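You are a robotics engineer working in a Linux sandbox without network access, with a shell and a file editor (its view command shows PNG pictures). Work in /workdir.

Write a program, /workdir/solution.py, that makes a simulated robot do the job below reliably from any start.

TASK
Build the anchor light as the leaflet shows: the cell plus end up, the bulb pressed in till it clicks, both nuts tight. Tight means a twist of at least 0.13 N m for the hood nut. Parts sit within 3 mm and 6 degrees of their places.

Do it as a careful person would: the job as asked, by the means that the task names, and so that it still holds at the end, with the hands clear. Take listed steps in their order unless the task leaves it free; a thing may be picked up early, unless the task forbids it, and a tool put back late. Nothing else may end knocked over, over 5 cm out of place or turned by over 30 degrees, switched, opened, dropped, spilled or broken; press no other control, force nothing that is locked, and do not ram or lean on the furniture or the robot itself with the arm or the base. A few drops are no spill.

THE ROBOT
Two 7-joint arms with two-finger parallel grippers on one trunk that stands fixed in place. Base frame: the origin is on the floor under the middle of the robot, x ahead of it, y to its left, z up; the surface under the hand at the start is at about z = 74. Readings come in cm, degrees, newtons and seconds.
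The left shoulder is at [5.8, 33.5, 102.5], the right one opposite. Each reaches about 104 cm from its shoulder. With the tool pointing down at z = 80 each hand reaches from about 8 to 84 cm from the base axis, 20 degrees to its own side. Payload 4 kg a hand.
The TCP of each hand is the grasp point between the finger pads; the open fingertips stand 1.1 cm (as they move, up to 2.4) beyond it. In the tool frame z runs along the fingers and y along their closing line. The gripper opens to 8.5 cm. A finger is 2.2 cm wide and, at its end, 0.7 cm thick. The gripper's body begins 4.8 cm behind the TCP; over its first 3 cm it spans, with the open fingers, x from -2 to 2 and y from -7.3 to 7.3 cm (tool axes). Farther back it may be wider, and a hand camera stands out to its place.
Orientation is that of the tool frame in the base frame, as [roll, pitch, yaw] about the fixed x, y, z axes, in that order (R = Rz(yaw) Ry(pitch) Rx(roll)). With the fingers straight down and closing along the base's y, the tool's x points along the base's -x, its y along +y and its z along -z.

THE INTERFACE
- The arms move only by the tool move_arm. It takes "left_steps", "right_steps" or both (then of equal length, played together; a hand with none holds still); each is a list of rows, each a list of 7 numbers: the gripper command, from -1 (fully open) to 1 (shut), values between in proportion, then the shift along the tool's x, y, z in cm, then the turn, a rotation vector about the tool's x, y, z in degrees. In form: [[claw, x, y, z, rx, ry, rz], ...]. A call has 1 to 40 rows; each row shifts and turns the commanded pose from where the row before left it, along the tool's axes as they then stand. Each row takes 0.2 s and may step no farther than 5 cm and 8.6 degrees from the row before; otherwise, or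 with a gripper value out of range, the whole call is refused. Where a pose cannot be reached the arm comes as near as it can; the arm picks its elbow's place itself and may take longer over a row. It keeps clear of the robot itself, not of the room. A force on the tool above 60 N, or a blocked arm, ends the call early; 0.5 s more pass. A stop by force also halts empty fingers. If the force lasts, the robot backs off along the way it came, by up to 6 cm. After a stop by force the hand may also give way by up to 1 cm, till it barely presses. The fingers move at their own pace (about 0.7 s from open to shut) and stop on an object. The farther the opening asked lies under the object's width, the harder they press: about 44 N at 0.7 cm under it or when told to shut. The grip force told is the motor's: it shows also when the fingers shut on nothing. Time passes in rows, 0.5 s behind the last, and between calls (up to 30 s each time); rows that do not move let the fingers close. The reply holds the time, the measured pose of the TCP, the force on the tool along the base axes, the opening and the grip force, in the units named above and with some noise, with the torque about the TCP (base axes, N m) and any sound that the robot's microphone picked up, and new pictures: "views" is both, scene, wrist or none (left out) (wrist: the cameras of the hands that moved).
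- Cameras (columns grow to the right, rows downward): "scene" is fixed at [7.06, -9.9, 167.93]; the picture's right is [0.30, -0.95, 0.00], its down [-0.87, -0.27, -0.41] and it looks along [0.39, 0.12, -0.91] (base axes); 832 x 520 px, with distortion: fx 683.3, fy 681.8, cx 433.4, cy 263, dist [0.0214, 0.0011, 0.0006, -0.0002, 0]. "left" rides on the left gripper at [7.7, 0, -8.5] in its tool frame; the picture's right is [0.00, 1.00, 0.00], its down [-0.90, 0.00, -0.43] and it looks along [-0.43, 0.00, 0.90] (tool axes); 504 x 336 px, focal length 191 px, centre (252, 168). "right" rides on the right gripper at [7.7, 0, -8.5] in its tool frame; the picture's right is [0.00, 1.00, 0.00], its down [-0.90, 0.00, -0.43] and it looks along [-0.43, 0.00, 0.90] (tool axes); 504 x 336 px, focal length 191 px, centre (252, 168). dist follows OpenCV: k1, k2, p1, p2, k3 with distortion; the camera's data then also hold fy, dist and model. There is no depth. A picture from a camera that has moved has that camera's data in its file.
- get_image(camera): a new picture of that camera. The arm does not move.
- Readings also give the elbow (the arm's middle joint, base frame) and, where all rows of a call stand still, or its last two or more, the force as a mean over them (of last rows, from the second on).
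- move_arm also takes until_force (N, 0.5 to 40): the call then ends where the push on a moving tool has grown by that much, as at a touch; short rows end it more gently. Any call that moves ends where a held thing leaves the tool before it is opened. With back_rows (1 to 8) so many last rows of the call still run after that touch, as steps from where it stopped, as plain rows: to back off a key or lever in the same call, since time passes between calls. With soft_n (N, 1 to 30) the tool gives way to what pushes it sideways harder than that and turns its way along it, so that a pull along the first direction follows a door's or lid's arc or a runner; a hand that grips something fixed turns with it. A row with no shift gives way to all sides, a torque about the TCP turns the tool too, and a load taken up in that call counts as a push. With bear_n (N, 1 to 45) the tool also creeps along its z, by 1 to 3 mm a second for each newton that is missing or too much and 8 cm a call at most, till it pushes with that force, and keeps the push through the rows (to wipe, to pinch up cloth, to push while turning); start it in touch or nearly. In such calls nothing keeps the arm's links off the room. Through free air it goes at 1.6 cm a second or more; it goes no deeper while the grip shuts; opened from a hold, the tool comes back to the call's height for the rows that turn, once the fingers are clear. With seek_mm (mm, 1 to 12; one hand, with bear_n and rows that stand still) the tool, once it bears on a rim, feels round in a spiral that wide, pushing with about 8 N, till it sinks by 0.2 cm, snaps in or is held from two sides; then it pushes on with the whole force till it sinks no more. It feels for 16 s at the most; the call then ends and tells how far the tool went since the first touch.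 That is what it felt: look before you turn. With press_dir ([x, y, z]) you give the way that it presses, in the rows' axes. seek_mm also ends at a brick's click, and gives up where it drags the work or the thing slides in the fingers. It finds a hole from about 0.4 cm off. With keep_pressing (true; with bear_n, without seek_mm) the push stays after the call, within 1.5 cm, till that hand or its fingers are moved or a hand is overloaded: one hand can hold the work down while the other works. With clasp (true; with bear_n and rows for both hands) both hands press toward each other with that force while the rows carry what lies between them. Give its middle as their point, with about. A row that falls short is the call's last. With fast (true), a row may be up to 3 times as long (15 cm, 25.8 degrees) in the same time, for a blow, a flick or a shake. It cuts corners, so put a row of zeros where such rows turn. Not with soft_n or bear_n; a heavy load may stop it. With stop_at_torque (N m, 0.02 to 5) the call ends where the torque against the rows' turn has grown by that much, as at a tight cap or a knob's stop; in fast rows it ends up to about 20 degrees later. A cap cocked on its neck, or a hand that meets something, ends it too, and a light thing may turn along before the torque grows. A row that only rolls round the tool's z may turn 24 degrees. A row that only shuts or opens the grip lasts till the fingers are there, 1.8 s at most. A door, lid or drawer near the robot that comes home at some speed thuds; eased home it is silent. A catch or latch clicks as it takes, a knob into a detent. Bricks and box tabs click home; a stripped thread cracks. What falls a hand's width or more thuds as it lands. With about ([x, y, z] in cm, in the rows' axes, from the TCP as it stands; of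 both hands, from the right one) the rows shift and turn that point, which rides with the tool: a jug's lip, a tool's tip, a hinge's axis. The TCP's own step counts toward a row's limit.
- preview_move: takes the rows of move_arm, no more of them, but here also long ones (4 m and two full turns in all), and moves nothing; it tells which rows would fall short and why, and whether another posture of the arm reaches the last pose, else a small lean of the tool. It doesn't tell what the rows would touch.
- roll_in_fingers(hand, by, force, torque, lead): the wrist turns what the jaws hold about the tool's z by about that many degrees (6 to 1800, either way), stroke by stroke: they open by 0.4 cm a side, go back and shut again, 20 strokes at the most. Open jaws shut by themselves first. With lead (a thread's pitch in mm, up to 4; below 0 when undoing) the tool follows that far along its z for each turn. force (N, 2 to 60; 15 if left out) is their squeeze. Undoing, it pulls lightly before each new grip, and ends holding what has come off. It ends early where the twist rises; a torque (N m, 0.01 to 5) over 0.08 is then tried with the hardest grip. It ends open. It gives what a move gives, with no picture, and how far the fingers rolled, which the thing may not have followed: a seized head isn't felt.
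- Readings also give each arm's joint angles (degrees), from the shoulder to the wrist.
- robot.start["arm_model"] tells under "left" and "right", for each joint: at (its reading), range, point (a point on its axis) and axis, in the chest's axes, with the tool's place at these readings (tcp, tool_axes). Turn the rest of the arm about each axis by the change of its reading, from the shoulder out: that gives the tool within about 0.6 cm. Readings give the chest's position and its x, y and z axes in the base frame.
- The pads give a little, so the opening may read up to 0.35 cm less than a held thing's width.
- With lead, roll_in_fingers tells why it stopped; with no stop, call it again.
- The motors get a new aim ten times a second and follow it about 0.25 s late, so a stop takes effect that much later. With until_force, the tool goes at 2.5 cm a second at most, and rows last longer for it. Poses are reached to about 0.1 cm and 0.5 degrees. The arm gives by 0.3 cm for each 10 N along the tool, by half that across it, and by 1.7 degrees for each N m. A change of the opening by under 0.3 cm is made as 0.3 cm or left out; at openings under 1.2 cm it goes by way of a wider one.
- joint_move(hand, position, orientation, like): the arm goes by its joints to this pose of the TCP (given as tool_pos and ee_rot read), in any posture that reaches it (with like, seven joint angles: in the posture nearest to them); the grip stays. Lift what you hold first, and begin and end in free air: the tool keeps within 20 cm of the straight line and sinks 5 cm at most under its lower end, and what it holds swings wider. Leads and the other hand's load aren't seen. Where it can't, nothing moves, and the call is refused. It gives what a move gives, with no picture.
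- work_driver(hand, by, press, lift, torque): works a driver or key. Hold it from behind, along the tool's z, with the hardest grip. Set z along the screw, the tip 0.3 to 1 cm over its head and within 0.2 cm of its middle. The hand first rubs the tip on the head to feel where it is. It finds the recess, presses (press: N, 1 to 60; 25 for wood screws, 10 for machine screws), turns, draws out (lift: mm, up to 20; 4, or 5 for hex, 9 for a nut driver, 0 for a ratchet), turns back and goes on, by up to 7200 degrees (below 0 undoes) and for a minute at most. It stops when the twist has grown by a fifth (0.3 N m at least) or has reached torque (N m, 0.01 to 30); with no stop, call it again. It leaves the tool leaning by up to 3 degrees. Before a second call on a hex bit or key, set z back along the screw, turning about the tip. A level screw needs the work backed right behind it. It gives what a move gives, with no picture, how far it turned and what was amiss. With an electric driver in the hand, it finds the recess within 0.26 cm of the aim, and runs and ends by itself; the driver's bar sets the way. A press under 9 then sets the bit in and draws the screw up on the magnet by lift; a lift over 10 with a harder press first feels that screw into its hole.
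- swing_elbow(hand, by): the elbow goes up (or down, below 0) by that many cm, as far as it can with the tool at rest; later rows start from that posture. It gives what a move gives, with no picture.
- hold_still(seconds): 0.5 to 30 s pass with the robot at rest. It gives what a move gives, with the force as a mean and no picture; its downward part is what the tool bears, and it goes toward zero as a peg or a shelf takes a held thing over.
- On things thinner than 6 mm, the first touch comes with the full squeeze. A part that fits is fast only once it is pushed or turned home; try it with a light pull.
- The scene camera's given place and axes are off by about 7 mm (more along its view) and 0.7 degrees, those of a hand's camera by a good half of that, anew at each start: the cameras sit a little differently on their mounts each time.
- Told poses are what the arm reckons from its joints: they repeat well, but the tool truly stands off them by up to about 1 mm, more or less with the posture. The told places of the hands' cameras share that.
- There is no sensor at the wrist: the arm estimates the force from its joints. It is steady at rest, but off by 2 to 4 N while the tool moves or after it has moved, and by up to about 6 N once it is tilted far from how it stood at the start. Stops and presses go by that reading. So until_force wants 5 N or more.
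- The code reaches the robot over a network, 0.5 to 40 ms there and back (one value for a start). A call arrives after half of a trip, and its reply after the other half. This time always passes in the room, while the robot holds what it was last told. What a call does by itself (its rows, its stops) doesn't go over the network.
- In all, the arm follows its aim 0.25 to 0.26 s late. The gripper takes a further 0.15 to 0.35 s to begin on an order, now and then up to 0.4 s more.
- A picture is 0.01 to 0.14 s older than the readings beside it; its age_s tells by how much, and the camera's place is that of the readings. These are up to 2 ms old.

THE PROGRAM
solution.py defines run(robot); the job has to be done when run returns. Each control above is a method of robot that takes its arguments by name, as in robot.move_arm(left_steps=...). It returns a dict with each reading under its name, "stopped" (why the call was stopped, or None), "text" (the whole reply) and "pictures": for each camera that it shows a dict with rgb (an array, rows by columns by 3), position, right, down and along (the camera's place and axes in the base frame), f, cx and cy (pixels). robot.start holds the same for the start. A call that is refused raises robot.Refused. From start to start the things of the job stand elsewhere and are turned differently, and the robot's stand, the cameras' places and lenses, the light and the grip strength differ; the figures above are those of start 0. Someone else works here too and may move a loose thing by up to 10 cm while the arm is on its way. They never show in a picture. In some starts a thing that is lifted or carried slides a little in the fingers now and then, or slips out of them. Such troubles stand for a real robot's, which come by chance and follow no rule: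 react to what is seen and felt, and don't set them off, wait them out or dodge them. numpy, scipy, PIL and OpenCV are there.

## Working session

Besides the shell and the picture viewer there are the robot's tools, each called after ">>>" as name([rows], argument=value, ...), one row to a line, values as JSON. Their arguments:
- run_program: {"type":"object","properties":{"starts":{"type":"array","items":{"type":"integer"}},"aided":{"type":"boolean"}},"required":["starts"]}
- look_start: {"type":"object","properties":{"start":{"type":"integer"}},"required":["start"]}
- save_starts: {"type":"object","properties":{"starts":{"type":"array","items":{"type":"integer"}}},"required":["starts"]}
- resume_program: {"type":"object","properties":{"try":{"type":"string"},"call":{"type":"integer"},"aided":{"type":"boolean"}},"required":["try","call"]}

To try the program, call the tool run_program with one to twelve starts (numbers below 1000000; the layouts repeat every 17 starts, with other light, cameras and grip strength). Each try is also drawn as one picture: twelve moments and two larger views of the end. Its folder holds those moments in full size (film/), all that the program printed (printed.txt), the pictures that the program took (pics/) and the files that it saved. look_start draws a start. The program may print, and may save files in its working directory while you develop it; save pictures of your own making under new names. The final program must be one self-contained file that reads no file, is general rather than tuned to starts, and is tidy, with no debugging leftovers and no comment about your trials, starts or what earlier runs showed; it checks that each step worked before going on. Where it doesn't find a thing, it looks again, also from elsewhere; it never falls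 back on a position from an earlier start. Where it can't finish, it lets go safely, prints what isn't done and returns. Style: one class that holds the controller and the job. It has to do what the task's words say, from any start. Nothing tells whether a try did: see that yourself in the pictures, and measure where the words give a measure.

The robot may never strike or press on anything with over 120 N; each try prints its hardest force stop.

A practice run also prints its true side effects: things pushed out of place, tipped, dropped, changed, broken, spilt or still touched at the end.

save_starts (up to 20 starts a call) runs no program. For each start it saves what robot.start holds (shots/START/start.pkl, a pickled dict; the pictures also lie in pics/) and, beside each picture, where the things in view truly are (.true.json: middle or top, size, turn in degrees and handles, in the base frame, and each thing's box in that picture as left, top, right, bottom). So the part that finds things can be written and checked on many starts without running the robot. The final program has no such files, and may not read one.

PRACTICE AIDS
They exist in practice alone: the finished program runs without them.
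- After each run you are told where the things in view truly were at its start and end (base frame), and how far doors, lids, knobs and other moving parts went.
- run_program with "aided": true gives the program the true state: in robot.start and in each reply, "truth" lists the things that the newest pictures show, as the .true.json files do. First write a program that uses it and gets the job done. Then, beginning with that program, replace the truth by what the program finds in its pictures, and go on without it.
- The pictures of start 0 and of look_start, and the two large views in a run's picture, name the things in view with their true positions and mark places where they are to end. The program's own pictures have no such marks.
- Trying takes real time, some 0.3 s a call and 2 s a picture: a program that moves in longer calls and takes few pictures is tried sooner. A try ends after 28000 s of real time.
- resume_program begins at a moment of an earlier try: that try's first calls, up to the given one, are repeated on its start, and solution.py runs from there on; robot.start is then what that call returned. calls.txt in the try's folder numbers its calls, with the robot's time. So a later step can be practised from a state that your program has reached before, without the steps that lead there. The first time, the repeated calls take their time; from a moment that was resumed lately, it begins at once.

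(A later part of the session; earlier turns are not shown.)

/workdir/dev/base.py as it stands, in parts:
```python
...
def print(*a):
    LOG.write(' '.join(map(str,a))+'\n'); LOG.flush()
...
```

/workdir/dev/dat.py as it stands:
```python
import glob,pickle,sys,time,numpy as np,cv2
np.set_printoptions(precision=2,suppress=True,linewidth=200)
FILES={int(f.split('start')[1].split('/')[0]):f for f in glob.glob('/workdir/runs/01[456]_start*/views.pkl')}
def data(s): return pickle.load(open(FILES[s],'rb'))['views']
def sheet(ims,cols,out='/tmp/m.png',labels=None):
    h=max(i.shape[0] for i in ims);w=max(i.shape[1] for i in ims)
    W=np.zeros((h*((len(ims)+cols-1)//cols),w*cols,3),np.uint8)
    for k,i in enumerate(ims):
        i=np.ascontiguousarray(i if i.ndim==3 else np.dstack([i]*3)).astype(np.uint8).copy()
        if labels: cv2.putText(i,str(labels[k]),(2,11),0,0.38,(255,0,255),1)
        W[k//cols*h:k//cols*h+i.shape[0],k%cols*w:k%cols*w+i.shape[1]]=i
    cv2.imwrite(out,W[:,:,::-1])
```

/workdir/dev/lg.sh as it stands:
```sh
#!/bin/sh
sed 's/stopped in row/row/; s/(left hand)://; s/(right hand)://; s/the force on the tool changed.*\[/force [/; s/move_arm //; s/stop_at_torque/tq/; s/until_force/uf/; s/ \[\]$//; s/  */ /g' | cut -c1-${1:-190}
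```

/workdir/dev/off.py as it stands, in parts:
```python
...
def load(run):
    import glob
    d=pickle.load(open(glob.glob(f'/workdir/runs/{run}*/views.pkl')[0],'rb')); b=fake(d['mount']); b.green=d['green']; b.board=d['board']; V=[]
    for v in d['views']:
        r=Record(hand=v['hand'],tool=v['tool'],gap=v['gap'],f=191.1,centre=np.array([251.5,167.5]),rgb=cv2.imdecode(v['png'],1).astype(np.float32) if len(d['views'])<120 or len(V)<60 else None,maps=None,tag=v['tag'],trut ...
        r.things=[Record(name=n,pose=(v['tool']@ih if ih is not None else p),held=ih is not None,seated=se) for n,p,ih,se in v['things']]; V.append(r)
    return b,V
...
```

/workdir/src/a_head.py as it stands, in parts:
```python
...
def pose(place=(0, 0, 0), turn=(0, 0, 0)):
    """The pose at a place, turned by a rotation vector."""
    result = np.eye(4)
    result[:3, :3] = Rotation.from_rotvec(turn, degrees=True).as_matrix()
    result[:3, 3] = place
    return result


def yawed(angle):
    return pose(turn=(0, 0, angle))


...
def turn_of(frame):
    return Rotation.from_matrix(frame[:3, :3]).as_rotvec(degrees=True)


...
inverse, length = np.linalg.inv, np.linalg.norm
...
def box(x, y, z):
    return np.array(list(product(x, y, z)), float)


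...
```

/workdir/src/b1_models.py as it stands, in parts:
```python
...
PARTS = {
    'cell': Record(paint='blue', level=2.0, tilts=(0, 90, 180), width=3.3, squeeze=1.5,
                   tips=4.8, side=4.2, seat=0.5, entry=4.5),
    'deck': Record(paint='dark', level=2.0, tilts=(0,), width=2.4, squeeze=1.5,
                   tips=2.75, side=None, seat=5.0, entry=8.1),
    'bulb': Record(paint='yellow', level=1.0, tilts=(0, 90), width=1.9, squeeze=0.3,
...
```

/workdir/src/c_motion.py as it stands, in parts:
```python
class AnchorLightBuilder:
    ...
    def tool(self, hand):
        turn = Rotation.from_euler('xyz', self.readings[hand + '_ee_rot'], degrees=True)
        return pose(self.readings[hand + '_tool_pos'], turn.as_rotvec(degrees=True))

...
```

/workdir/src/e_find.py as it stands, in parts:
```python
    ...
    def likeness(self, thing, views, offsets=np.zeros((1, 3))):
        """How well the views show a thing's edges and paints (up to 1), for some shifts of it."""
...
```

```bash
cd /workdir && cat runs/019_start21/log.txt | dev/lg.sh 260
```

```text
 search nut r13 v1 0.79 [ 47.39 -19.09 75.93] tilt 0 err [-0.01 0.01 0.03] tilt 0/0 1.0s
PLAN nut right seats=True [ 47.39 -19.09 78.18] lean 0 yaw -137 cost 0.1 open 4.2 -> [46.53 -4.17 92.59] lean 0 yaw -44 cost 3.2 open 3.2 6.4s t=328.1
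 settle nut v2 0.66 [ 47.4 -19.11 75.93] err [ 0. -0.01 0.03] tilt 0/0
 lower -0.05 [ 0.03 -0.06]
 gap 2.04 43.3 Tz -0.1 yaw -133
 gap 2.04 44.4 Tz -0.05 yaw -133
 gap 2.04 43.5 Tz -0.13 yaw -44
 fit/aim nut v3 0.42 moved [-0.03 0.01 0.03] [ 0. 0.6 -0. ] err [ 0.02 -0.01 0.02] tilt 0/1
 fit/seat base v3 0.42 moved [0.09 0.01 0.01] [ 0.11 0.19 -0.84] err [ 0.05 -0.07 0.02] tilt 0/0 yaw 0.1
 {'uf': 7} right [46.55 -4.1 93.53] F [1.3, 0.5, 2.2] Tz -0.22 g 2.04 t 353.3 | row 5 force
 lower 1.76 [-0.03 0.07]
 {'bear_n': 15, 'seek_mm': 3} right [46.52 -4.1 92.41] F [1.1, 0.1, 0.8] Tz -0.07 g 1.97 t 363.2 | row 6 it sank and bears again, or is held from two
 {'uf': 7} right [46.52 -4.1 92.41] F [1.0, 0.0, 1.1] Tz -0.07 g 1.97 t 364.4 | row 3 force
 lower 1.40 [0. 0.]
seated yaw -44 | hood [46.1, -0.4, 90.2] y94 t14 ; nut [46.5, -4.1, 90.3] y24 t0 ; base [46.5, 0.0, 82.4] y-90 t0
 after p [46.65 -4.21 92.61] yaw -44.9 F [0.1, -0.8, 0.8] T [0.06, 0.0, -0.04] g 2.64 0.1 t 377.8 j7 82.5 None
strokes yaw -45 | hood [46.2, -0.4, 90.2] y93 t14 ; nut [46.5, -4.1, 90.2] y112 t0 ; base [46.5, 0.0, 82.4] y-90 t0
 {'tq': 0.35} right [46.63 -4.17 92.45] F [-0.1, 0.0, 0.8] Tz 0.03 g 2.64 t 391.8 | 
 after p [46.63 -4.17 92.45] yaw -44.8 F [-0.1, 0.0, 0.8] T [-0.19, 0.01, 0.03] g 2.64 0.2 t 391.8 j7 82.7 None
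strokes yaw -45 | hood [46.2, -0.4, 90.2] y94 t14 ; nut [46.5, -4.1, 90.1] y-158 t0 ; base [46.5, 0.0, 82.4] y-90 t0
 after p [46.51 -4.18 92.53] yaw -45.0 F [1.0, 1.1, 1.6] T [-0.26, 0.3, -0.19] g 2.64 0.1 t 405.2 j7 82.2 None
strokes yaw -45 | hood [46.2, -0.4, 90.2] y93 t14 ; nut [46.5, -4.1, 90.1] y-68 t0 ; base [46.5, 0.0, 82.4] y-90 t0
 {'tq': 0.35} right [46.66 -4.16 92.34] F [0.7, 0.3, -0.1] Tz 0.06 g 2.64 t 420.6 | 
 after p [46.66 -4.16 92.34] yaw -44.9 F [0.7, 0.3, -0.1] T [-0.3, 0.08, 0.06] g 2.64 0.0 t 420.6 j7 82.2 None
strokes yaw -45 | hood [46.2, -0.4, 90.2] y94 t14 ; nut [46.6, -4.1, 90.0] y22 t0 ; base [46.5, 0.0, 82.4] y-90 t0
 after p [46.58 -4.23 92.31] yaw -44.7 F [1.5, -0.3, 1.2] T [-0.07, 0.36, -0.15] g 2.64 0.0 t 434.5 j7 82.1 None
strokes yaw -45 | hood [46.2, -0.4, 90.2] y94 t14 ; nut [46.5, -4.1, 89.9] y112 t0 ; base [46.5, 0.0, 82.4] y-90 t0
 {'tq': 0.35} right [46.61 -4.19 92.21] F [0.3, -0.3, 1.3] Tz -0.05 g 2.64 t 449.0 | 
 after p [46.61 -4.19 92.21] yaw -45.0 F [0.3, -0.3, 1.3] T [-0.08, 0.13, -0.05] g 2.64 0.0 t 449.0 j7 82.5 None
strokes yaw -45 | hood [46.2, -0.4, 90.2] y94 t14 ; nut [46.6, -4.1, 89.8] y-158 t0 ; base [46.6, 0.0, 82.4] y-90 t0
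 search nut r13 v5 0.79 [ 52.01 -15.51 75.93] tilt 0 err [ 0.01 -0.01 0.03] tilt 0/0 1.0s
PLAN nut right seats=True [ 52.01 -15.5 78.18] lean 0 yaw -131 cost 0.1 open 4.2 -> [46.58 4.02 92.6 ] lean 0 yaw -45 cost 3.7 open 3.2 4.7s t=460.5
 settle nut v6 0.67 [ 52.02 -15.49 75.93] err [0.02 0.01 0.03] tilt 0/0
 lower -0.01 [ 0.03 -0.03]
 gap 2.04 43.8 Tz 0.05 yaw -134
 gap 2.04 44.0 Tz 0.0 yaw -134
 gap 2.04 43.8 Tz -0.01 yaw -45
 fit/aim nut v7 0.42 moved [-0.04 0.01 0.05] [-0. 0.58 0.01] err [ 0.04 -0.04 -0.01] tilt 1/0
 fit/seat base v7 0.51 moved [-0.06 -0.02 0.01] [ 0.01 0.02 -0.94] err [-0.11 -0.09 0.03] tilt 0/0 yaw -0.8
 {'uf': 7} right [46.59 4.03 93.74] F [1.2, -0.5, 3.2] Tz -0.06 g 1.97 t 486.0 | row 5 force
 lower 1.89 [0.05 0.01]
 {'bear_n': 15, 'seek_mm': 3} right [46.38 3.51 93.15] F [0.1, -0.3, 2.5] Tz -0.01 g 1.97 t 497.4 | row 6 it sank and bears again, or is held from two
 {'uf': 7} right [46.38 3.52 93.15] F [0.0, -0.8, 3.0] Tz -0.06 g 1.97 t 498.6 | row 4 force
 lower 1.40 [0. 0.01]
 gap 1.97 42.7 Tz -0.11 yaw -46
 fit/aim nut v8 0.48 moved [-0.03 -0. -0.05] [0. 1.26 0.01] err [ 0.05 -0.09 0. ] tilt 1/3
 fit/seat base v8 0.49 moved [0. 0.02 0. ] [-0.04 0.02 -0.02] err [-0.11 -0.08 0.03] tilt 0/0 yaw -0.8
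 {'uf': 7} right [46.49 4.12 92.5 ] F [-0.3, -0.4, 1.5] Tz 0.15 g 1.97 t 506.3 | row 9 force
 lower 0.70 [-0. 0.02]
seated yaw -46 | hood [45.8, -0.2, 89.9] y102 t3 ; nut [46.6, 4.1, 90.3] y67 t0 ; nut [46.6, -4.1, 89.8] y-158 t0 ; base [46.6, 0.0, 82.4] y-90 t0
 {'tq': 0.35} right [46.56 3.93 92.62] F [-0.3, 1.1, 0.5] Tz 0.0 g 2.64 t 519.6 | 
 after p [46.56 3.93 92.62] yaw -45.6 F [-0.3, 1.1, 0.5] T [-0.34, -0.08, 0.0] g 2.64 0.0 t 519.6 j7 77.2 None
strokes yaw -46 | hood [45.8, -0.2, 89.9] y102 t3 ; nut [46.5, 4.1, 90.2] y157 t0 ; nut [46.6, -4.1, 89.8] y-157 t0 ; base [46.5, 0.0, 82.4] y-90 t0
 after p [46.61 4.02 92.54] yaw -46.0 F [-1.2, -0.5, -0.1] T [-0.04, -0.05, 0.06] g 2.64 0.0 t 533.5 j7 76.5 None
strokes yaw -46 | hood [45.7, -0.1, 89.8] y101 t4 ; nut [46.5, 4.1, 90.1] y-114 t0 ; nut [46.5, -4.1, 89.8] y-158 t0 ; base [46.5, 0.0, 82.4] y-90 t0
 {'tq': 0.35} right [46.6 4.04 92.49] F [0.0, 0.0, 0.9] Tz -0.17 g 2.64 t 547.4 | 
 after p [46.6 4.04 92.49] yaw -45.7 F [0.0, 0.0, 0.9] T [-0.08, 0.13, -0.17] g 2.64 0.1 t 547.4 j7 76.9 None
strokes yaw -46 | hood [45.7, -0.1, 89.8] y101 t4 ; nut [46.5, 4.1, 90.1] y-25 t0 ; nut [46.5, -4.1, 89.8] y-158 t0 ; base [46.5, 0.0, 82.4] y-91 t0
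 after p [46.66 4.02 92.38] yaw -45.9 F [0.0, -1.0, 0.7] T [-0.04, 0.16, 0.0] g 2.64 0.1 t 561.5 j7 76.8 None
strokes yaw -46 | hood [45.7, -0.1, 89.7] y101 t4 ; nut [46.6, 4.2, 90.0] y66 t0 ; nut [46.5, -4.0, 89.8] y-158 t0 ; base [46.5, 0.1, 82.4] y-91 t0
 {'tq': 0.35} right [46.52 4.05 92.31] F [0.7, -0.4, 1.6] Tz 0.01 g 2.09 t 574.9 | row 29 the torque grew by the amount asked; the co
 after p [46.52 4.04 92.32] yaw -106.5 F [0.3, -0.6, 0.6] T [-0.05, 0.09, 0.04] g 2.69 0.0 t 576.5 j7 40.4 row 29 the torque grew by the amount asked; the commanded pose is now the measured one
strokes yaw -106 | hood [45.7, -0.1, 89.7] y101 t3 ; nut [46.6, 4.1, 89.9] y-145 t0 ; nut [46.5, -4.1, 89.8] y-158 t0 ; base [46.5, 0.0, 82.4] y-91 t0
 after p [46.6 4.04 92.26] yaw -45.7 F [-0.1, 0.4, 1.3] T [-0.1, 0.03, -0.04] g 2.69 0.0 t 591.5 j7 92.6 None
strokes yaw -46 | hood [45.7, -0.1, 89.7] y101 t3 ; nut [46.6, 4.1, 89.9] y158 t0 ; nut [46.5, -4.1, 89.8] y-158 t0 ; base [46.5, 0.0, 82.4] y-91 t0
 grip p [46.64 4.08 92.07] yaw -45.6 F [1.7, 1.6, 0.5] T [-0.05, 0.1, 0.02] g 1.97 43.5 t 593.6 j7 93.3
 {'tq': 0.3} right [46.62 4.08 92.07] F [1.5, 0.2, 0.7] Tz 0.1 g 1.97 t 594.5 | row 2 the torque grew by the amount asked; the com
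 turn p [46.62 4.08 92.07] yaw -48.1 F [1.5, 0.2, 0.7] T [-0.23, 0.05, 0.1] g 1.97 43.9 t 594.5 j7 90.9 row 2 
 open p [46.62 4.08 92.06] yaw -48.6 F [0.2, -0.3, 0.9] T [-0.23, 0.03, -0.03] g 2.64 0.0 t 595.5 j7 90.5
slow yaw -49 | hood [45.7, -0.1, 89.7] y101 t3 ; nut [46.6, 4.1, 89.9] y158 t0 ; nut [46.5, -4.1, 89.8] y-158 t0 ; base [46.5, 0.0, 82.4] y-91 t0
 grip p [46.63 4.07 92.17] yaw -45.7 F [2.1, 1.8, 1.4] T [-0.08, 0.11, 0.05] g 1.97 43.4 t 597.6 j7 92.6
 {'tq': 0.3} right [46.62 4.07 92.17] F [1.6, 1.2, 1.4] Tz 0.1 g 1.97 t 598.4 | row 2 the torque grew by the amount asked; the com
 turn p [46.62 4.07 92.17] yaw -48.0 F [1.6, 1.2, 1.4] T [-0.14, 0.17, 0.1] g 1.97 44.0 t 598.4 j7 90.5 row 2 
 open p [46.62 4.07 92.16] yaw -47.9 F [0.8, 0.4, 1.4] T [-0.16, 0.18, -0.01] g 2.64 0.1 t 599.5 j7 90.5
slow yaw -48 | hood [45.7, -0.1, 89.7] y101 t3 ; nut [46.6, 4.1, 89.9] y158 t0 ; nut [46.5, -4.1, 89.8] y-158 t0 ; base [46.5, 0.0, 82.4] y-91 t0
 grip p [46.68 4.07 92.2 ] yaw -45.9 F [1.8, 1.4, 2.8] T [-0.08, -0.05, 0.19] g 1.97 43.5 t 601.5 j7 92.5
 {'tq': 0.3} right [46.67 4.08 92.19] F [1.7, 0.1, 0.7] Tz 0.14 g 1.97 t 602.4 | row 2 the torque grew by the amount asked; the com
 turn p [46.67 4.08 92.19] yaw -47.5 F [1.7, 0.1, 0.7] T [-0.09, -0.08, 0.14] g 1.97 43.3 t 602.4 j7 90.9 row 2 
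 open p [46.67 4.07 92.19] yaw -48.0 F [0.5, 0.0, 0.9] T [-0.17, -0.08, 0.02] g 2.64 0.0 t 603.5 j7 90.5
slow yaw -48 | hood [45.7, -0.1, 89.7] y101 t3 ; nut [46.6, 4.1, 89.9] y158 t0 ; nut [46.5, -4.1, 89.8] y-158 t0 ; base [46.5, 0.0, 82.4] y-91 t0
 grip p [46.62 4.09 92.24] yaw -45.4 F [2.2, 0.7, 1.3] T [0.02, 0.03, 0.09] g 1.97 43.5 t 605.7 j7 92.6
 {'tq': 0.3} right [46.62 4.1 92.25] F [0.3, -0.2, 1.2] Tz 0.26 g 1.97 t 606.6 | row 2 the torque grew by the amount asked; the com
 turn p [46.62 4.1 92.25] yaw -48.7 F [0.3, -0.2, 1.2] T [-0.03, -0.22, 0.26] g 1.97 44.1 t 606.6 j7 89.4 row 2 
 open p [46.61 4.1 92.24] yaw -49.0 F [-0.8, 0.4, 0.8] T [-0.18, -0.19, 0.09] g 2.64 0.1 t 607.9 j7 89.1
slow yaw -49 | hood [45.7, -0.1, 89.7] y101 t3 ; nut [46.6, 4.1, 89.9] y157 t0 ; nut [46.5, -4.1, 89.8] y-158 t0 ; base [46.5, 0.0, 82.4] y-91 t0
 grip p [46.6 4.08 92.15] yaw -45.6 F [2.1, 1.3, 1.9] T [-0.06, 0.08, 0.02] g 1.97 43.0 t 609.9 j7 92.1
 {'tq': 0.3} right [46.61 4.08 92.15] F [1.3, 0.4, 1.5] Tz -0.04 g 1.97 t 610.8 | row 2 the torque grew by the amount asked; the com
 turn p [46.61 4.08 92.15] yaw -49.4 F [1.3, 0.4, 1.5] T [-0.12, -0.04, -0.04] g 1.97 44.1 t 610.8 j7 88.5 row 2 
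 open p [46.6 4.08 92.15] yaw -49.4 F [-0.1, 0.0, 1.9] T [-0.13, -0.04, -0.21] g 2.64 0.0 t 611.9 j7 88.6
slow yaw -49 | hood [45.7, -0.1, 89.7] y101 t3 ; nut [46.6, 4.1, 89.9] y157 t0 ; nut [46.5, -4.1, 89.8] y-158 t0 ; base [46.5, 0.0, 82.4] y-91 t0
 grip p [46.64 4.07 92.22] yaw -45.8 F [2.3, 1.8, 0.8] T [-0.06, 0.05, 0.03] g 1.97 44.1 t 614.0 j7 91.8
 {'tq': 0.3} right [46.63 4.06 92.21] F [2.6, 1.0, 2.0] Tz 0.04 g 1.97 t 614.9 | row 2 the torque grew by the amount asked; the com
 turn p [46.63 4.06 92.21] yaw -49.1 F [2.6, 1.0, 2.0] T [-0.22, 0.11, 0.04] g 1.97 43.3 t 614.9 j7 88.6 row 2 
 open p [46.63 4.06 92.2 ] yaw -49.1 F [1.4, 1.0, 1.9] T [-0.35, 0.22, -0.11] g 2.64 0.0 t 616.0 j7 88.7
slow yaw -49 | hood [45.7, -0.1, 89.7] y101 t3 ; nut [46.6, 4.1, 89.9] y157 t0 ; nut [46.5, -4.1, 89.8] y-158 t0 ; base [46.5, 0.0, 82.4] y-91 t0
 grip p [46.62 4.09 92.23] yaw -45.7 F [2.3, 1.0, 0.4] T [-0.08, 0.2, 0.15] g 1.97 43.8 t 618.0 j7 91.6
 {'tq': 0.3} right [46.57 4.12 92.23] F [0.3, -0.2, 1.4] Tz 0.16 g 1.97 t 618.9 | row 2 the torque grew by the amount asked; the com
 turn p [46.57 4.12 92.23] yaw -49.5 F [0.3, -0.2, 1.4] T [-0.01, 0.04, 0.16] g 1.97 43.4 t 618.9 j7 88.0 row 2 
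 open p [46.57 4.12 92.23] yaw -49.4 F [-0.8, -0.3, 0.7] T [-0.07, 0.05, 0.03] g 2.64 0.0 t 620.0 j7 88.0
slow yaw -49 | hood [45.7, -0.1, 89.7] y101 t3 ; nut [46.6, 4.1, 89.9] y157 t0 ; nut [46.5, -4.1, 89.8] y-158 t0 ; base [46.5, 0.0, 82.4] y-91 t0
 grip p [46.67 4.02 92.2 ] yaw -45.8 F [2.1, 1.1, 4.0] T [-0.06, -0.02, 0.18] g 1.97 43.6 t 622.0 j7 91.2
 {'tq': 0.3} right [46.62 4.05 92.2 ] F [1.5, 0.7, 0.6] Tz 0.05 g 1.97 t 622.9 | row 2 the torque grew by the amount asked; the com
 turn p [46.62 4.05 92.2 ] yaw -48.1 F [1.5, 0.7, 0.6] T [0.13, -0.03, 0.05] g 1.97 43.7 t 622.9 j7 88.8 row 2 
 open p [46.59 4.03 92.18] yaw -48.4 F [0.5, 0.5, 0.8] T [-0.02, 0.01, -0.06] g 2.64 0.0 t 624.3 j7 88.6
slow yaw -48 | hood [45.6, -0.1, 89.7] y101 t3 ; nut [46.5, 4.1, 89.9] y157 t0 ; nut [46.5, -4.1, 89.8] y-158 t0 ; base [46.5, 0.0, 82.4] y-91 t0
 grip p [46.61 4.08 92.19] yaw -45.5 F [0.9, 1.3, 0.5] T [0.08, 0.06, 0.05] g 1.97 43.7 t 626.3 j7 91.1
 {'tq': 0.3} right [46.65 4.04 92.19] F [0.0, 1.3, 0.9] Tz 0.13 g 1.97 t 627.2 | row 2 the torque grew by the amount asked; the com
 turn p [46.65 4.04 92.19] yaw -48.4 F [0.0, 1.3, 0.9] T [-0.21, 0.06, 0.13] g 1.97 43.7 t 627.2 j7 88.6 row 2 
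 open p [46.66 4.02 92.18] yaw -48.6 F [0.0, 0.2, 2.3] T [-0.07, 0.04, 0.05] g 2.64 0.0 t 628.3 j7 88.4
slow yaw -49 | hood [45.7, -0.1, 89.7] y101 t3 ; nut [46.6, 4.1, 89.9] y157 t0 ; nut [46.5, -4.1, 89.8] y-158 t0 ; base [46.5, 0.0, 82.4] y-91 t0
 roll_in_fingers {'hand': 'right', 'by': 30, 'torque': 0.2, 'lead': 1.0} right [46.49 -4.12 92.21] F [0.1, 0.4, 0.2] Tz 0.02 g 2.95 t 641.6 | 
 roll p [46.49 -4.12 92.21] yaw -120.8 F [0.1, 0.4, 0.2] T [-0.25, 0.0, 0.02] g 2.95 0.0 t 641.6 j7 26.1 ['chest axes: [[1.0, 0.0, 0.0], [0.0, 1.0, 0.0], [0.0, 0.0, 1.0]]', 'fingers rolled: 30.0', 'strokes: 1']
roll yaw -121 | hood [45.7, -0.1, 89.7] y100 t3 ; nut [46.6, 4.1, 89.9] y162 t0 ; nut [46.5, -4.1, 89.8] y172 t0 ; base [46.5, 0.0, 82.4] y-91 t0
 roll_in_fingers {'hand': 'right', 'by': 30, 'torque': 0.2, 'lead': 1.0} right [46.31 -4.26 92.13] F [0.4, 0.5, 1.7] Tz 0.08 g 3.17 t 649.2 | 
 roll p [46.31 -4.26 92.13] yaw -121.2 F [0.4, 0.5, 1.7] T [-0.18, 0.17, 0.08] g 3.17 0.0 t 649.2 j7 22.6 ['chest axes: [[1.0, 0.0, 0.0], [0.0, 1.0, 0.0], [0.0, 0.0, 1.0]]', 'fingers rolled: 30.0', 'strokes: 1']
roll yaw -121 | hood [45.7, -0.1, 89.7] y100 t3 ; nut [46.6, 4.1, 89.9] y162 t0 ; nut [46.5, -4.1, 89.8] y142 t0 ; base [46.5, 0.0, 82.4] y-91 t0
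 grip p [46.54 -4.12 92.19] yaw -45.9 F [0.7, 0.1, 1.0] T [-0.03, 0.04, -0.14] g 2.09 43.8 t 653.7 j7 87.8
 {'tq': 0.3} right [46.5 -4.15 92.19] F [0.2, 0.2, 0.3] Tz -0.06 g 1.97 t 655.7 | row 4 the torque grew by the amount asked; the com
 turn p [46.5 -4.15 92.19] yaw -70.4 F [0.2, 0.2, 0.3] T [-0.3, 0.01, -0.06] g 1.97 44.0 t 655.7 j7 66.5 row 4 
 open p [46.5 -4.15 92.19] yaw -70.4 F [0.0, 0.5, 0.3] T [-0.31, 0.0, -0.04] g 2.76 0.0 t 657.0 j7 66.5
slow yaw -70 | hood [45.7, -0.1, 89.7] y100 t3 ; nut [46.6, 4.1, 89.9] y162 t0 ; nut [46.5, -4.1, 89.8] y131 t0 ; base [46.5, 0.0, 82.4] y-91 t0
 grip p [46.49 -4.09 92.18] yaw -45.9 F [2.0, 0.2, 0.8] T [0.1, 0.02, 0.14] g 2.09 43.7 t 659.8 j7 87.5
 {'tq': 0.3} right [46.31 -4.19 92.13] F [-2.7, 1.1, 2.0] Tz 0.08 g 2.09 t 663.1 | 
 turn p [46.31 -4.19 92.13] yaw -135.6 F [-2.7, 1.1, 2.0] T [-0.19, 0.09, 0.08] g 2.09 43.6 t 663.1 j7 9.0 
 open p [46.47 -4.2 92.11] yaw -135.6 F [0.2, -0.6, 1.4] T [-0.17, 0.09, 0.05] g 2.76 0.0 t 664.2 j7 9.1
slow yaw -136 | hood [45.7, -0.1, 89.7] y100 t3 ; nut [46.6, 4.1, 89.9] y163 t0 ; nut [46.5, -4.1, 89.8] y54 t0 ; base [46.5, 0.0, 82.4] y-91 t0
 grip p [46.52 -4.12 92.13] yaw -46.3 F [1.4, 1.8, 0.6] T [-0.34, 0.05, -0.14] g 2.09 44.3 t 668.6 j7 86.9
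 {'tq': 0.3} right [46.51 -4.13 92.14] F [0.0, 0.5, 1.7] Tz -0.04 g 1.97 t 669.8 | row 4 the torque grew by the amount asked; the com
 turn p [46.51 -4.13 92.14] yaw -58.7 F [0.0, 0.5, 1.7] T [-0.07, 0.02, -0.04] g 1.97 43.3 t 669.8 j7 76.3 row 4 
 open p [46.51 -4.14 92.14] yaw -58.6 F [-0.6, 0.1, 1.6] T [-0.11, 0.0, 0.01] g 2.76 0.2 t 670.9 j7 76.4
slow yaw -59 | hood [45.7, -0.2, 89.7] y100 t3 ; nut [46.6, 4.1, 89.9] y163 t0 ; nut [46.5, -4.1, 89.8] y53 t0 ; base [46.5, 0.0, 82.4] y-91 t0
 grip p [46.53 -4.18 92.17] yaw -45.7 F [3.1, 1.0, 0.7] T [-0.13, 0.19, 0.03] g 2.09 43.8 t 673.3 j7 87.5
 {'tq': 0.3} right [46.4 -4.15 92.15] F [0.3, 1.3, 1.9] Tz -0.03 g 1.92 t 677.4 | row 11 the torque grew by the amount asked; the co
 turn p [46.4 -4.15 92.15] yaw -121.1 F [0.3, 1.3, 1.9] T [-0.19, 0.17, -0.03] g 1.92 44.2 t 677.4 j7 21.5 row 11 (right hand)
 open p [46.41 -4.15 92.15] yaw -121.0 F [1.4, 1.0, 1.7] T [-0.26, 0.18, 0.06] g 2.76 0.1 t 678.5 j7 21.6
slow yaw -121 | hood [45.7, -0.2, 89.7] y100 t3 ; nut [46.6, 4.1, 89.9] y163 t0 ; nut [46.5, -4.1, 89.8] y-8 t0 ; base [46.5, 0.0, 82.4] y-91 t0
 grip p [46.53 -4.16 92.16] yaw -45.6 F [2.1, 0.9, 1.6] T [0.04, 0.13, 0.04] g 2.09 43.8 t 682.3 j7 86.5
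 {'tq': 0.3} right [46.5 -4.19 92.16] F [0.4, -0.3, 0.7] Tz -0.03 g 2.09 t 683.6 | row 3 the torque grew by the amount asked; the com
 turn p [46.5 -4.19 92.16] yaw -61.5 F [0.4, -0.3, 0.7] T [-0.1, 0.01, -0.03] g 2.09 43.8 t 683.6 j7 72.8 row 3 
 open p [46.5 -4.19 92.16] yaw -61.4 F [0.5, -0.1, 0.3] T [-0.1, 0.04, 0.0] g 2.76 0.0 t 684.7 j7 72.8
slow yaw -61 | hood [45.7, -0.2, 89.7] y100 t3 ; nut [46.6, 4.1, 89.9] y163 t0 ; nut [46.5, -4.1, 89.8] y-25 t0 ; base [46.5, 0.0, 82.4] y-91 t0
 grip p [46.53 -4.12 92.16] yaw -45.6 F [1.9, 1.0, 1.6] T [-0.13, 0.12, 0.0] g 1.97 44.0 t 686.9 j7 86.5
 {'tq': 0.3} right [46.49 -4.13 92.16] F [0.3, 0.5, 2.0] Tz 0.04 g 1.92 t 688.4 | row 3 the torque grew by the amount asked; the com
 turn p [46.49 -4.13 92.16] yaw -63.9 F [0.3, 0.5, 2.0] T [-0.27, 0.07, 0.04] g 1.92 43.6 t 688.4 j7 70.7 row 3 
 open p [46.49 -4.14 92.16] yaw -63.8 F [0.4, 0.3, 2.1] T [-0.29, 0.09, 0.12] g 2.76 0.1 t 689.8 j7 70.8
slow yaw -64 | hood [45.7, -0.2, 89.7] y100 t3 ; nut [46.6, 4.1, 89.9] y163 t0 ; nut [46.5, -4.1, 89.8] y-41 t0 ; base [46.5, 0.0, 82.4] y-91 t0
 grip p [46.51 -4.12 92.17] yaw -45.8 F [1.8, 1.4, 1.6] T [-0.32, 0.13, -0.07] g 2.09 44.1 t 692.4 j7 86.3
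 {'tq': 0.3} right [46.5 -4.16 92.17] F [0.4, -0.6, 0.1] Tz 0.04 g 1.92 t 693.8 | row 3 the torque grew by the amount asked; the com
 turn p [46.5 -4.16 92.17] yaw -63.6 F [0.4, -0.6, 0.1] T [-0.2, 0.15, 0.04] g 1.92 44.1 t 693.8 j7 70.9 row 3 
 open p [46.5 -4.16 92.17] yaw -63.5 F [0.3, -0.4, 0.0] T [-0.2, 0.15, 0.11] g 2.76 0.0 t 694.9 j7 71.0
slow yaw -63 | hood [45.7, -0.2, 89.7] y100 t3 ; nut [46.6, 4.1, 89.9] y163 t0 ; nut [46.5, -4.1, 89.8] y-41 t0 ; base [46.5, 0.0, 82.4] y-91 t0
 grip p [46.53 -4.14 92.17] yaw -45.8 F [0.9, 1.3, 0.8] T [-0.26, -0.05, -0.02] g 2.09 44.0 t 697.5 j7 86.2
 {'tq': 0.3} right [46.5 -4.16 92.16] F [0.9, 0.6, 1.4] Tz -0.03 g 1.92 t 698.9 | row 5 the torque grew by the amount asked; the com
 turn p [46.5 -4.16 92.16] yaw -66.8 F [0.9, 0.6, 1.4] T [-0.16, 0.02, -0.03] g 1.92 43.6 t 698.9 j7 67.9 row 5 
 open p [46.5 -4.16 92.16] yaw -66.2 F [1.0, -0.1, 1.3] T [-0.16, 0.03, 0.09] g 2.76 0.1 t 700.0 j7 68.4
slow yaw -66 | hood [45.7, -0.2, 89.7] y100 t3 ; nut [46.6, 4.1, 89.9] y163 t0 ; nut [46.5, -4.1, 89.8] y-44 t0 ; base [46.5, 0.0, 82.4] y-91 t0
end yaw -66 | hood [45.7, -0.2, 89.7] y100 t3 ; nut [46.6, 4.1, 89.9] y163 t0 ; nut [46.5, -4.1, 89.8] y-44 t0 ; base [46.5, 0.0, 82.4] y-91 t0
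END [147]
```

View /workdir/runs/019_start21/film.png

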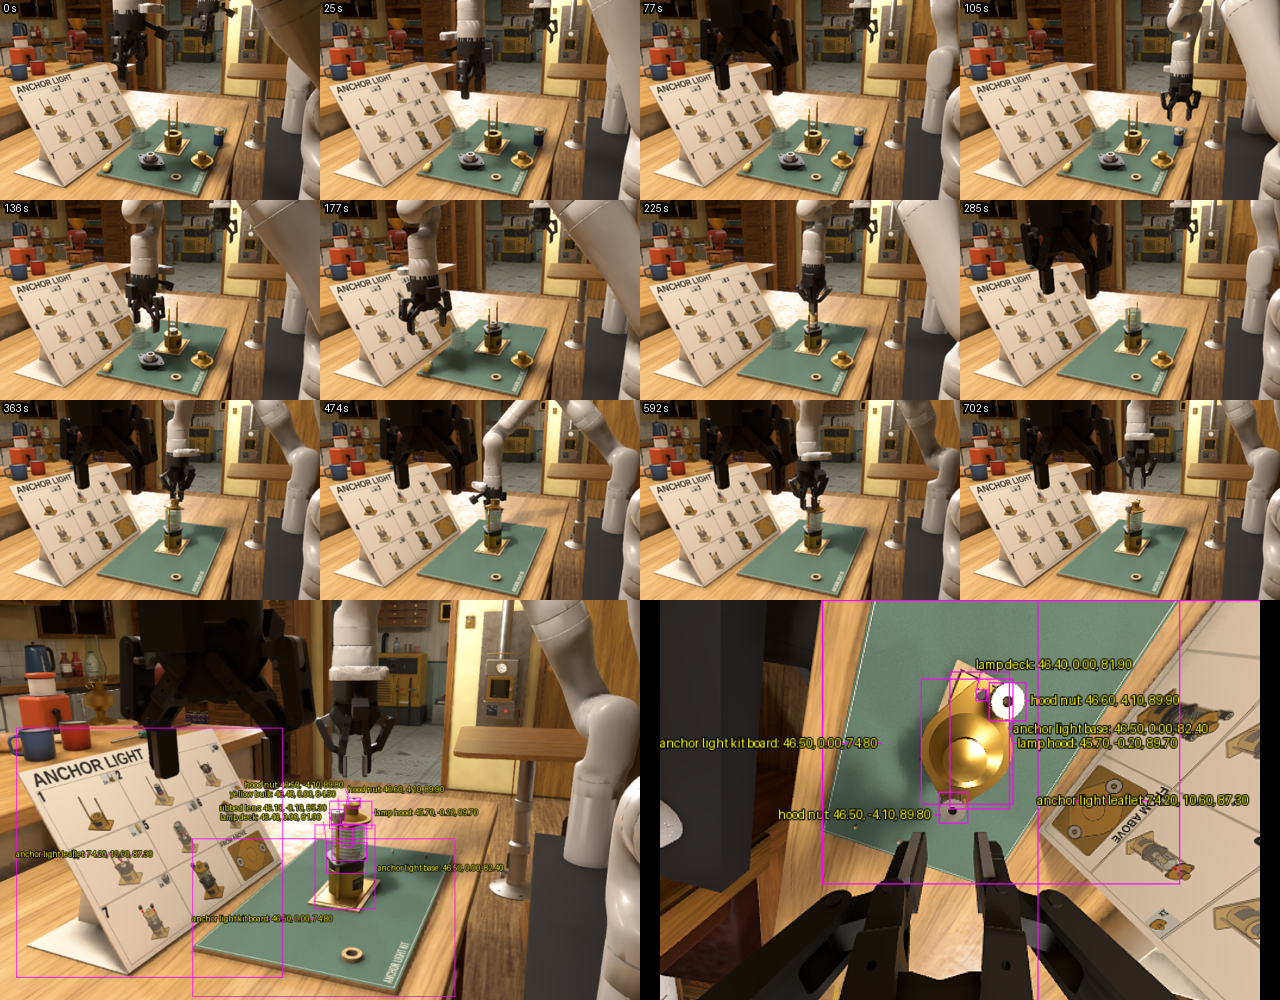

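```bash
cd /workdir && ls runs/019_start21/pics | head -40; sed -n 186,232p runs/019_start21/calls.txt; cat runs/019_start21/printed.txt | head; cat dev/mont.py
```

```text
220_right.json
220_right.png
227_right.json
227_right.png
231_right.json
231_right.png
237_right.json
237_right.png
245_right.json
245_right.png
251_right.json
251_right.png
254_right.json
254_right.png
258_right.json
258_right.png
261_right.json
261_right.png
265_right.json
265_right.png
268_right.json
268_right.png
272_right.json
272_right.png
277_right.json
277_right.png
281_right.json
281_right.png
286_right.json
286_right.png
295_right.json
295_right.png
305_right.json
305_right.png
308_right.json
308_right.png
311_right.json
311_right.png
315_right.json
315_right.png
186 310.3 s move_arm
187 313.0 s move_arm
188 314.5 s move_arm
189 315.5 s hold_still
190 315.5 s get_image
191 316.5 s hold_still
192 316.6 s preview_move
193 319.7 s move_arm
194 322.8 s move_arm
195 323.8 s hold_still
196 323.8 s get_image
197 323.8 s preview_move
198 327.1 s move_arm
199 328.1 s hold_still
200 328.1 s get_image
201 332.4 s preview_move
202 335.9 s move_arm
203 337.0 s move_arm
204 338.0 s hold_still
205 338.0 s get_image
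206 338.8 s move_arm
207 340.9 s move_arm
208 342.8 s move_arm
209 344.4 s move_arm
210 348.5 s move_arm
211 349.6 s move_arm
212 350.6 s hold_still
213 350.6 s get_image
214 351.8 s move_arm
215 353.3 s move_arm
216 363.2 s move_arm
217 364.4 s move_arm
218 364.4 s get_image
219 365.3 s move_arm
220 377.8 s move_arm
221 377.8 s get_image
222 378.8 s move_arm
223 391.8 s move_arm
224 391.8 s get_image
225 392.7 s move_arm
226 405.2 s move_arm
227 405.2 s get_image
228 406.1 s move_arm
229 420.6 s move_arm
230 420.6 s get_image
231 421.5 s move_arm
232 434.5 s move_arm
import sys,pickle,numpy as np,cv2
# usage: mont.py out cols scale rot files...
out,cols,sc,rot=sys.argv[1],int(sys.argv[2]),float(sys.argv[3]),int(sys.argv[4])
ims=[]
for f in sys.argv[5:]:
    crop=None
    if ':' in f: f,c=f.split(':'); crop=list(map(int,c.split(',')))
    im=pickle.load(open(f,'rb'))['rgb'][:,:,::-1] if f.endswith('pkl') else cv2.imread(f)
    if crop: im=im[crop[1]:crop[3],crop[0]:crop[2]]
    if rot: im=im[::-1,::-1]
    im=cv2.resize(np.ascontiguousarray(im),None,fx=sc,fy=sc,interpolation=cv2.INTER_CUBIC if sc>=1 else cv2.INTER_AREA)
    cv2.putText(im,f.split('/')[-1][:-4],(3,12),0,0.4,(0,255,255),1)
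    ims.append(im)
h=max(i.shape[0] for i in ims);w=max(i.shape[1] for i in ims)
W=np.zeros((h*((len(ims)+cols-1)//cols),w*cols,3),np.uint8)
for k,i in enumerate(ims): W[k//cols*h:k//cols*h+i.shape[0],k%cols*w:k%cols*w+i.shape[1]]=i
cv2.imwrite(out,W)
```

```bash
cd /workdir && ls runs/019_start21/film; ls runs/019_start21/pics | wc -l; ls runs/019_start21/pics | sort | head -4;  ls pics | tail -5; python3 -c "
from PIL import Image
import glob
for f in sorted(glob.glob('runs/019_start21/film/*')): print(f, Image.open(f).size)"
```

```text
00_0s.png
01_25s.png
02_77s.png
03_105s.png
04_136s.png
05_177s.png
06_225s.png
07_285s.png
08_363s.png
09_474s.png
10_592s.png
11_702s.png
88
220_right.json
220_right.png
227_right.json
227_right.png
runs/019_start21/film/00_0s.png (640, 400)
runs/019_start21/film/01_25s.png (640, 400)
runs/019_start21/film/02_77s.png (640, 400)
runs/019_start21/film/03_105s.png (640, 400)
runs/019_start21/film/04_136s.png (640, 400)
runs/019_start21/film/05_177s.png (640, 400)
runs/019_start21/film/06_225s.png (640, 400)
runs/019_start21/film/07_285s.png (640, 400)
runs/019_start21/film/08_363s.png (640, 400)
runs/019_start21/film/09_474s.png (640, 400)
runs/019_start21/film/10_592s.png (640, 400)
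runs/019_start21/film/11_702s.png (640, 400)
```

```bash
cd /workdir && P=runs/019_start21/pics; python3 dev/mont.py /tmp/m.png 2 1.6 1 $P/220_right.png:52,36,452,336 $P/237_right.png:52,36,452,336 $P/245_right.png:52,36,452,336 $P/251_right.png:52,36,452,336
```

```text
(no output)
```

View /tmp/m.png

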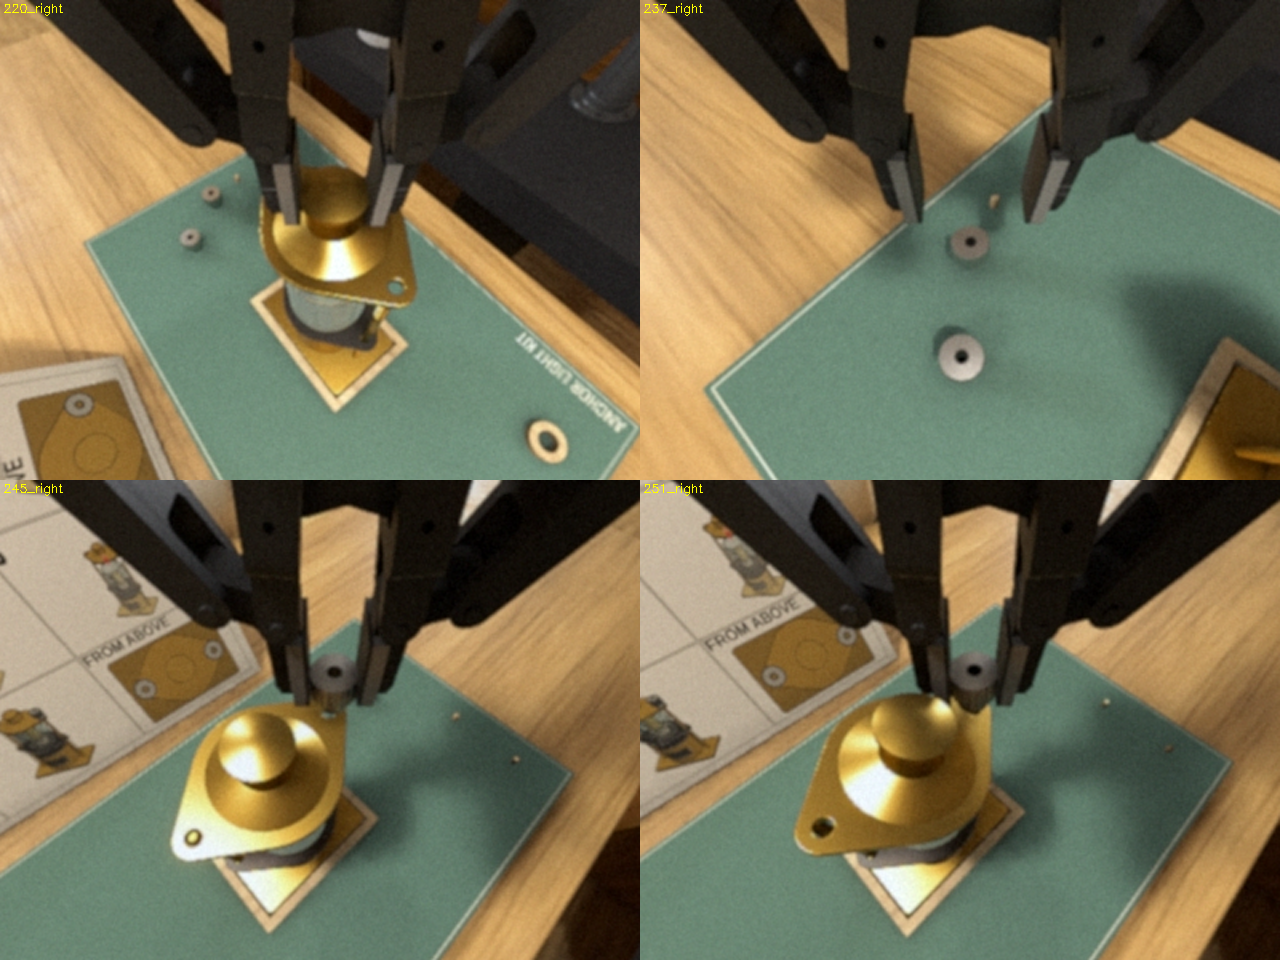

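```bash
cd /workdir && python3 - <<'E'
import pickle,cv2
d=pickle.load(open('/workdir/runs/018_start21/views.pkl','rb'))
for i in (35,39): cv2.imwrite(f'/tmp/o{i}.png',cv2.imdecode(d['views'][i]['png'],1)[:,:,::-1])
E
P=runs/019_start21/pics; python3 dev/mont.py /tmp/m.png 2 3.6 1 /tmp/o39.png:210,80,380,240 $P/245_right.png:210,80,380,240 /tmp/o35.png:165,90,335,250 $P/227_right.png:165,90,335,250; ls $P | grep png | tr '\n' ' '
```

```text
220_right.png 227_right.png 231_right.png 237_right.png 245_right.png 251_right.png 254_right.png 258_right.png 261_right.png 265_right.png 268_right.png 272_right.png 277_right.png 281_right.png 286_right.png 295_right.png 305_right.png 308_right.png 311_right.png 315_right.png 318_right.png 321_right.png 326_right.png 329_right.png 335_right.png 340_right.png 345_right.png 350_right.png 355_right.png 360_right.png 365_right.png 371_right.png 376_right.png 382_right.png 385_right.png 391_right.png 397_right.png 402_right.png 407_right.png 412_right.png 417_right.png 423_right.png 428_right.png 430_right.png 
```

View /tmp/m.png

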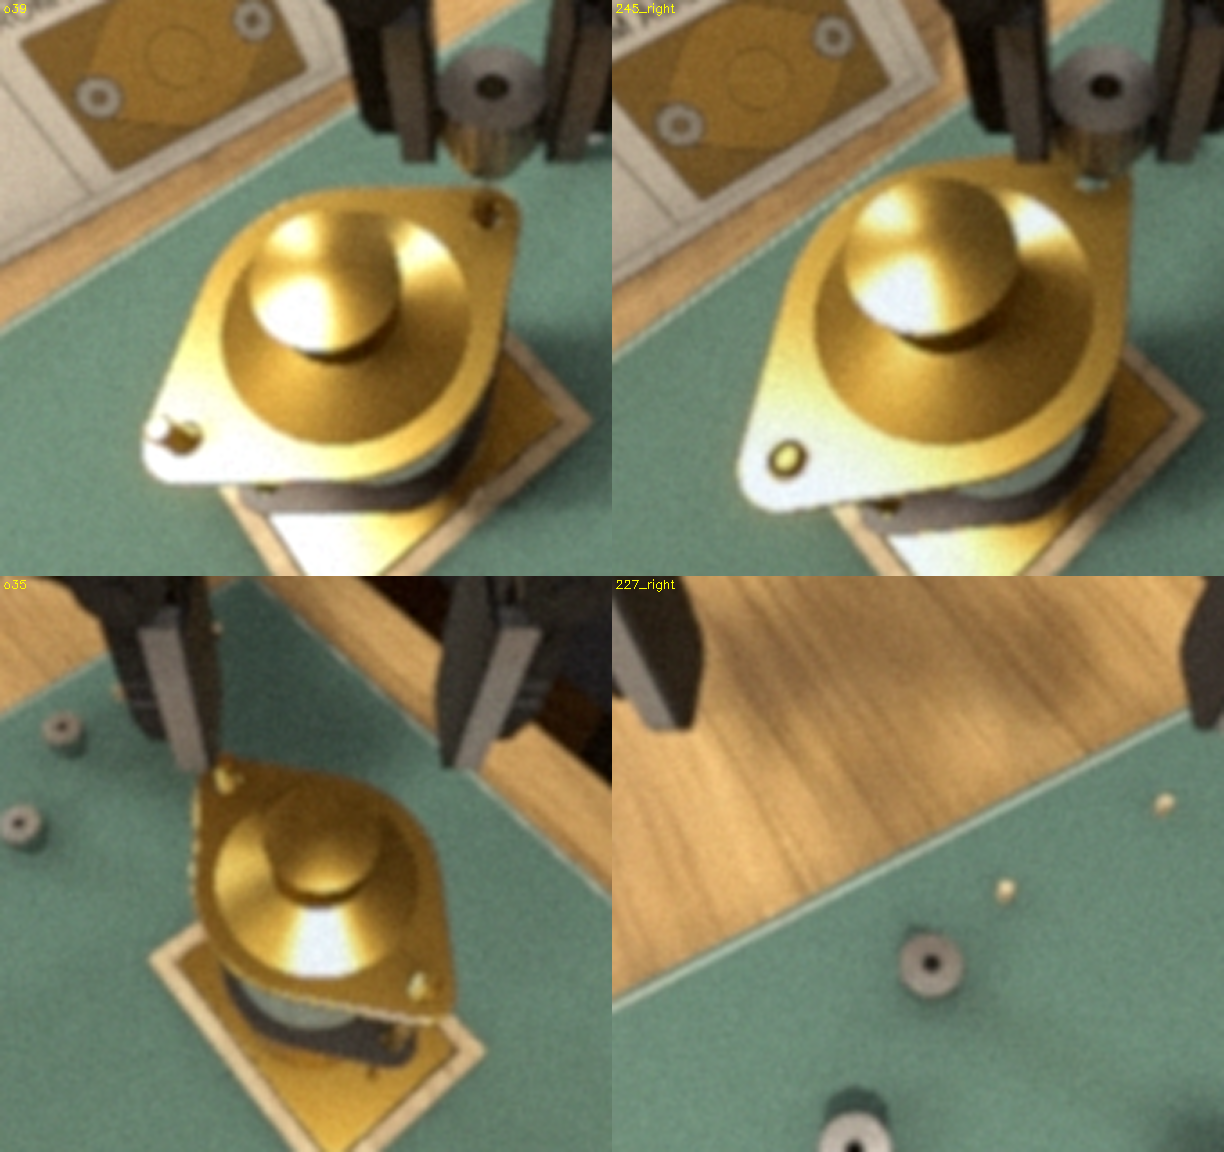

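```bash
cd /workdir && cat > /tmp/c1.py <<'E'
import sys; sys.path.insert(0,'/workdir/dev')
from off import *
import json
b,V=load('018_start21')
j=json.load(open('/workdir/runs/019_start21/pics/245_right.json')); print({k:j[k] for k in j if k!='truth'})
d=pickle.load(open('/workdir/runs/018_start21/views.pkl','rb'))
v=V[39]; b.things=v.things; hood=[t for t in b.things if t.name=='hood'][0]
sh=box(*[(-0.1,0,0.1)]*3)
print('orig',b.likeness(hood,[v],sh).max())
v2=Record(**vars(v)); v2.maps=None; v2.rgb=cv2.imread('/workdir/runs/019_start21/pics/245_right.png')[:,:,::-1].astype(np.float32)
v2.tool=pose(v.tool[:3,3])@yawed(-5)@pose(turn=turn_of(v.tool))
for z in (0,.4,.8,1.2,1.6): print(z,b.likeness(hood,[v2],sh+[0,0,z]).max(),b.likeness(hood,[v],sh+[0,0,z]).max())
# confirm views: how likeness falls with height
for r in ('017_start17','018_start17','018_start21'):
    b,V=load(r)
    for i,v in enumerate(V):
        if v.tag=='confirm' and v.rgb is not None:
            b.things=v.things; base=[t for t in v.things if t.name=='base'][0]
            t=[t for t in v.things if not t.seated and t.name in PARTS and length(t.pose[:2,3]-base.pose[:2,3])<5]
            if t: print(r,i,t[0].name,[round(b.likeness(t[0],[v],sh+[0,0,z]).max(),2) for z in (-.5,0,.5,1,1.5,2.5)])
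E
OMP_NUM_THREADS=1 python3 /tmp/c1.py
```

```text
{'position': [41.02, 1.11, 102.91], 'right': [0.6938, 0.7202, -0.0036], 'down': [0.6492, -0.6233, 0.4361], 'along': [0.3119, -0.3048, -0.8999], 'f': 191.1, 'cx': 252.0, 'cy': 168.0, 'age_s': 0.049}
orig 0.6932633104070488
0 0.37361627670936237 0.6932633104070488
0.4 0.41156739485178356 0.68587949171746
0.8 0.45900813913496674 0.6425441794945002
1.2 0.5862931780725817 0.5446924365413728
1.6 0.6507471193185593 0.47115346829229865
017_start17 15 cell [np.float64(0.62), np.float64(0.63), np.float64(0.62), np.float64(0.53), np.float64(0.36), np.float64(0.23)]
017_start17 20 deck [np.float64(0.69), np.float64(0.68), np.float64(0.62), np.float64(0.5), np.float64(0.41), np.float64(0.29)]
017_start17 25 bulb [np.float64(0.58), np.float64(0.57), np.float64(0.57), np.float64(0.56), np.float64(0.56), np.float64(0.49)]
018_start17 15 cell [np.float64(0.59), np.float64(0.64), np.float64(0.62), np.float64(0.47), np.float64(0.32), np.float64(0.19)]
018_start17 20 deck [np.float64(0.7), np.float64(0.69), np.float64(0.64), np.float64(0.51), np.float64(0.42), np.float64(0.31)]
018_start17 25 bulb [np.float64(0.5), np.float64(0.51), np.float64(0.5), np.float64(0.49), np.float64(0.43), np.float64(0.3)]
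018_start17 30 lens [np.float64(0.66), np.float64(0.69), np.float64(0.67), np.float64(0.52), np.float64(0.43), np.float64(0.27)]
018_start17 40 hood [np.float64(0.68), np.float64(0.69), np.float64(0.67), np.float64(0.53), np.float64(0.41), np.float64(0.26)]
018_start17 45 nut [np.float64(0.43), np.float64(0.51), np.float64(0.51), np.float64(0.39), np.float64(0.29), np.float64(0.12)]
018_start21 15 cell [np.float64(0.52), np.float64(0.52), np.float64(0.49), np.float64(0.4), np.float64(0.26), np.float64(0.14)]
018_start21 20 deck [np.float64(0.71), np.float64(0.7), np.float64(0.64), np.float64(0.52), np.float64(0.44), np.float64(0.33)]
018_start21 25 bulb [np.float64(0.45), np.float64(0.44), np.float64(0.27), np.float64(0.1), np.float64(0.03), np.float64(-0.04)]
018_start21 30 lens [np.float64(0.63), np.float64(0.65), np.float64(0.58), np.float64(0.46), np.float64(0.38), np.float64(0.22)]
018_start21 35 hood [np.float64(0.66), np.float64(0.67), np.float64(0.64), np.float64(0.52), np.float64(0.41), np.float64(0.27)]
018_start21 40 nut [np.float64(0.55), np.float64(0.59), np.float64(0.59), np.float64(0.41), np.float64(0.32), np.float64(0.15)]
```

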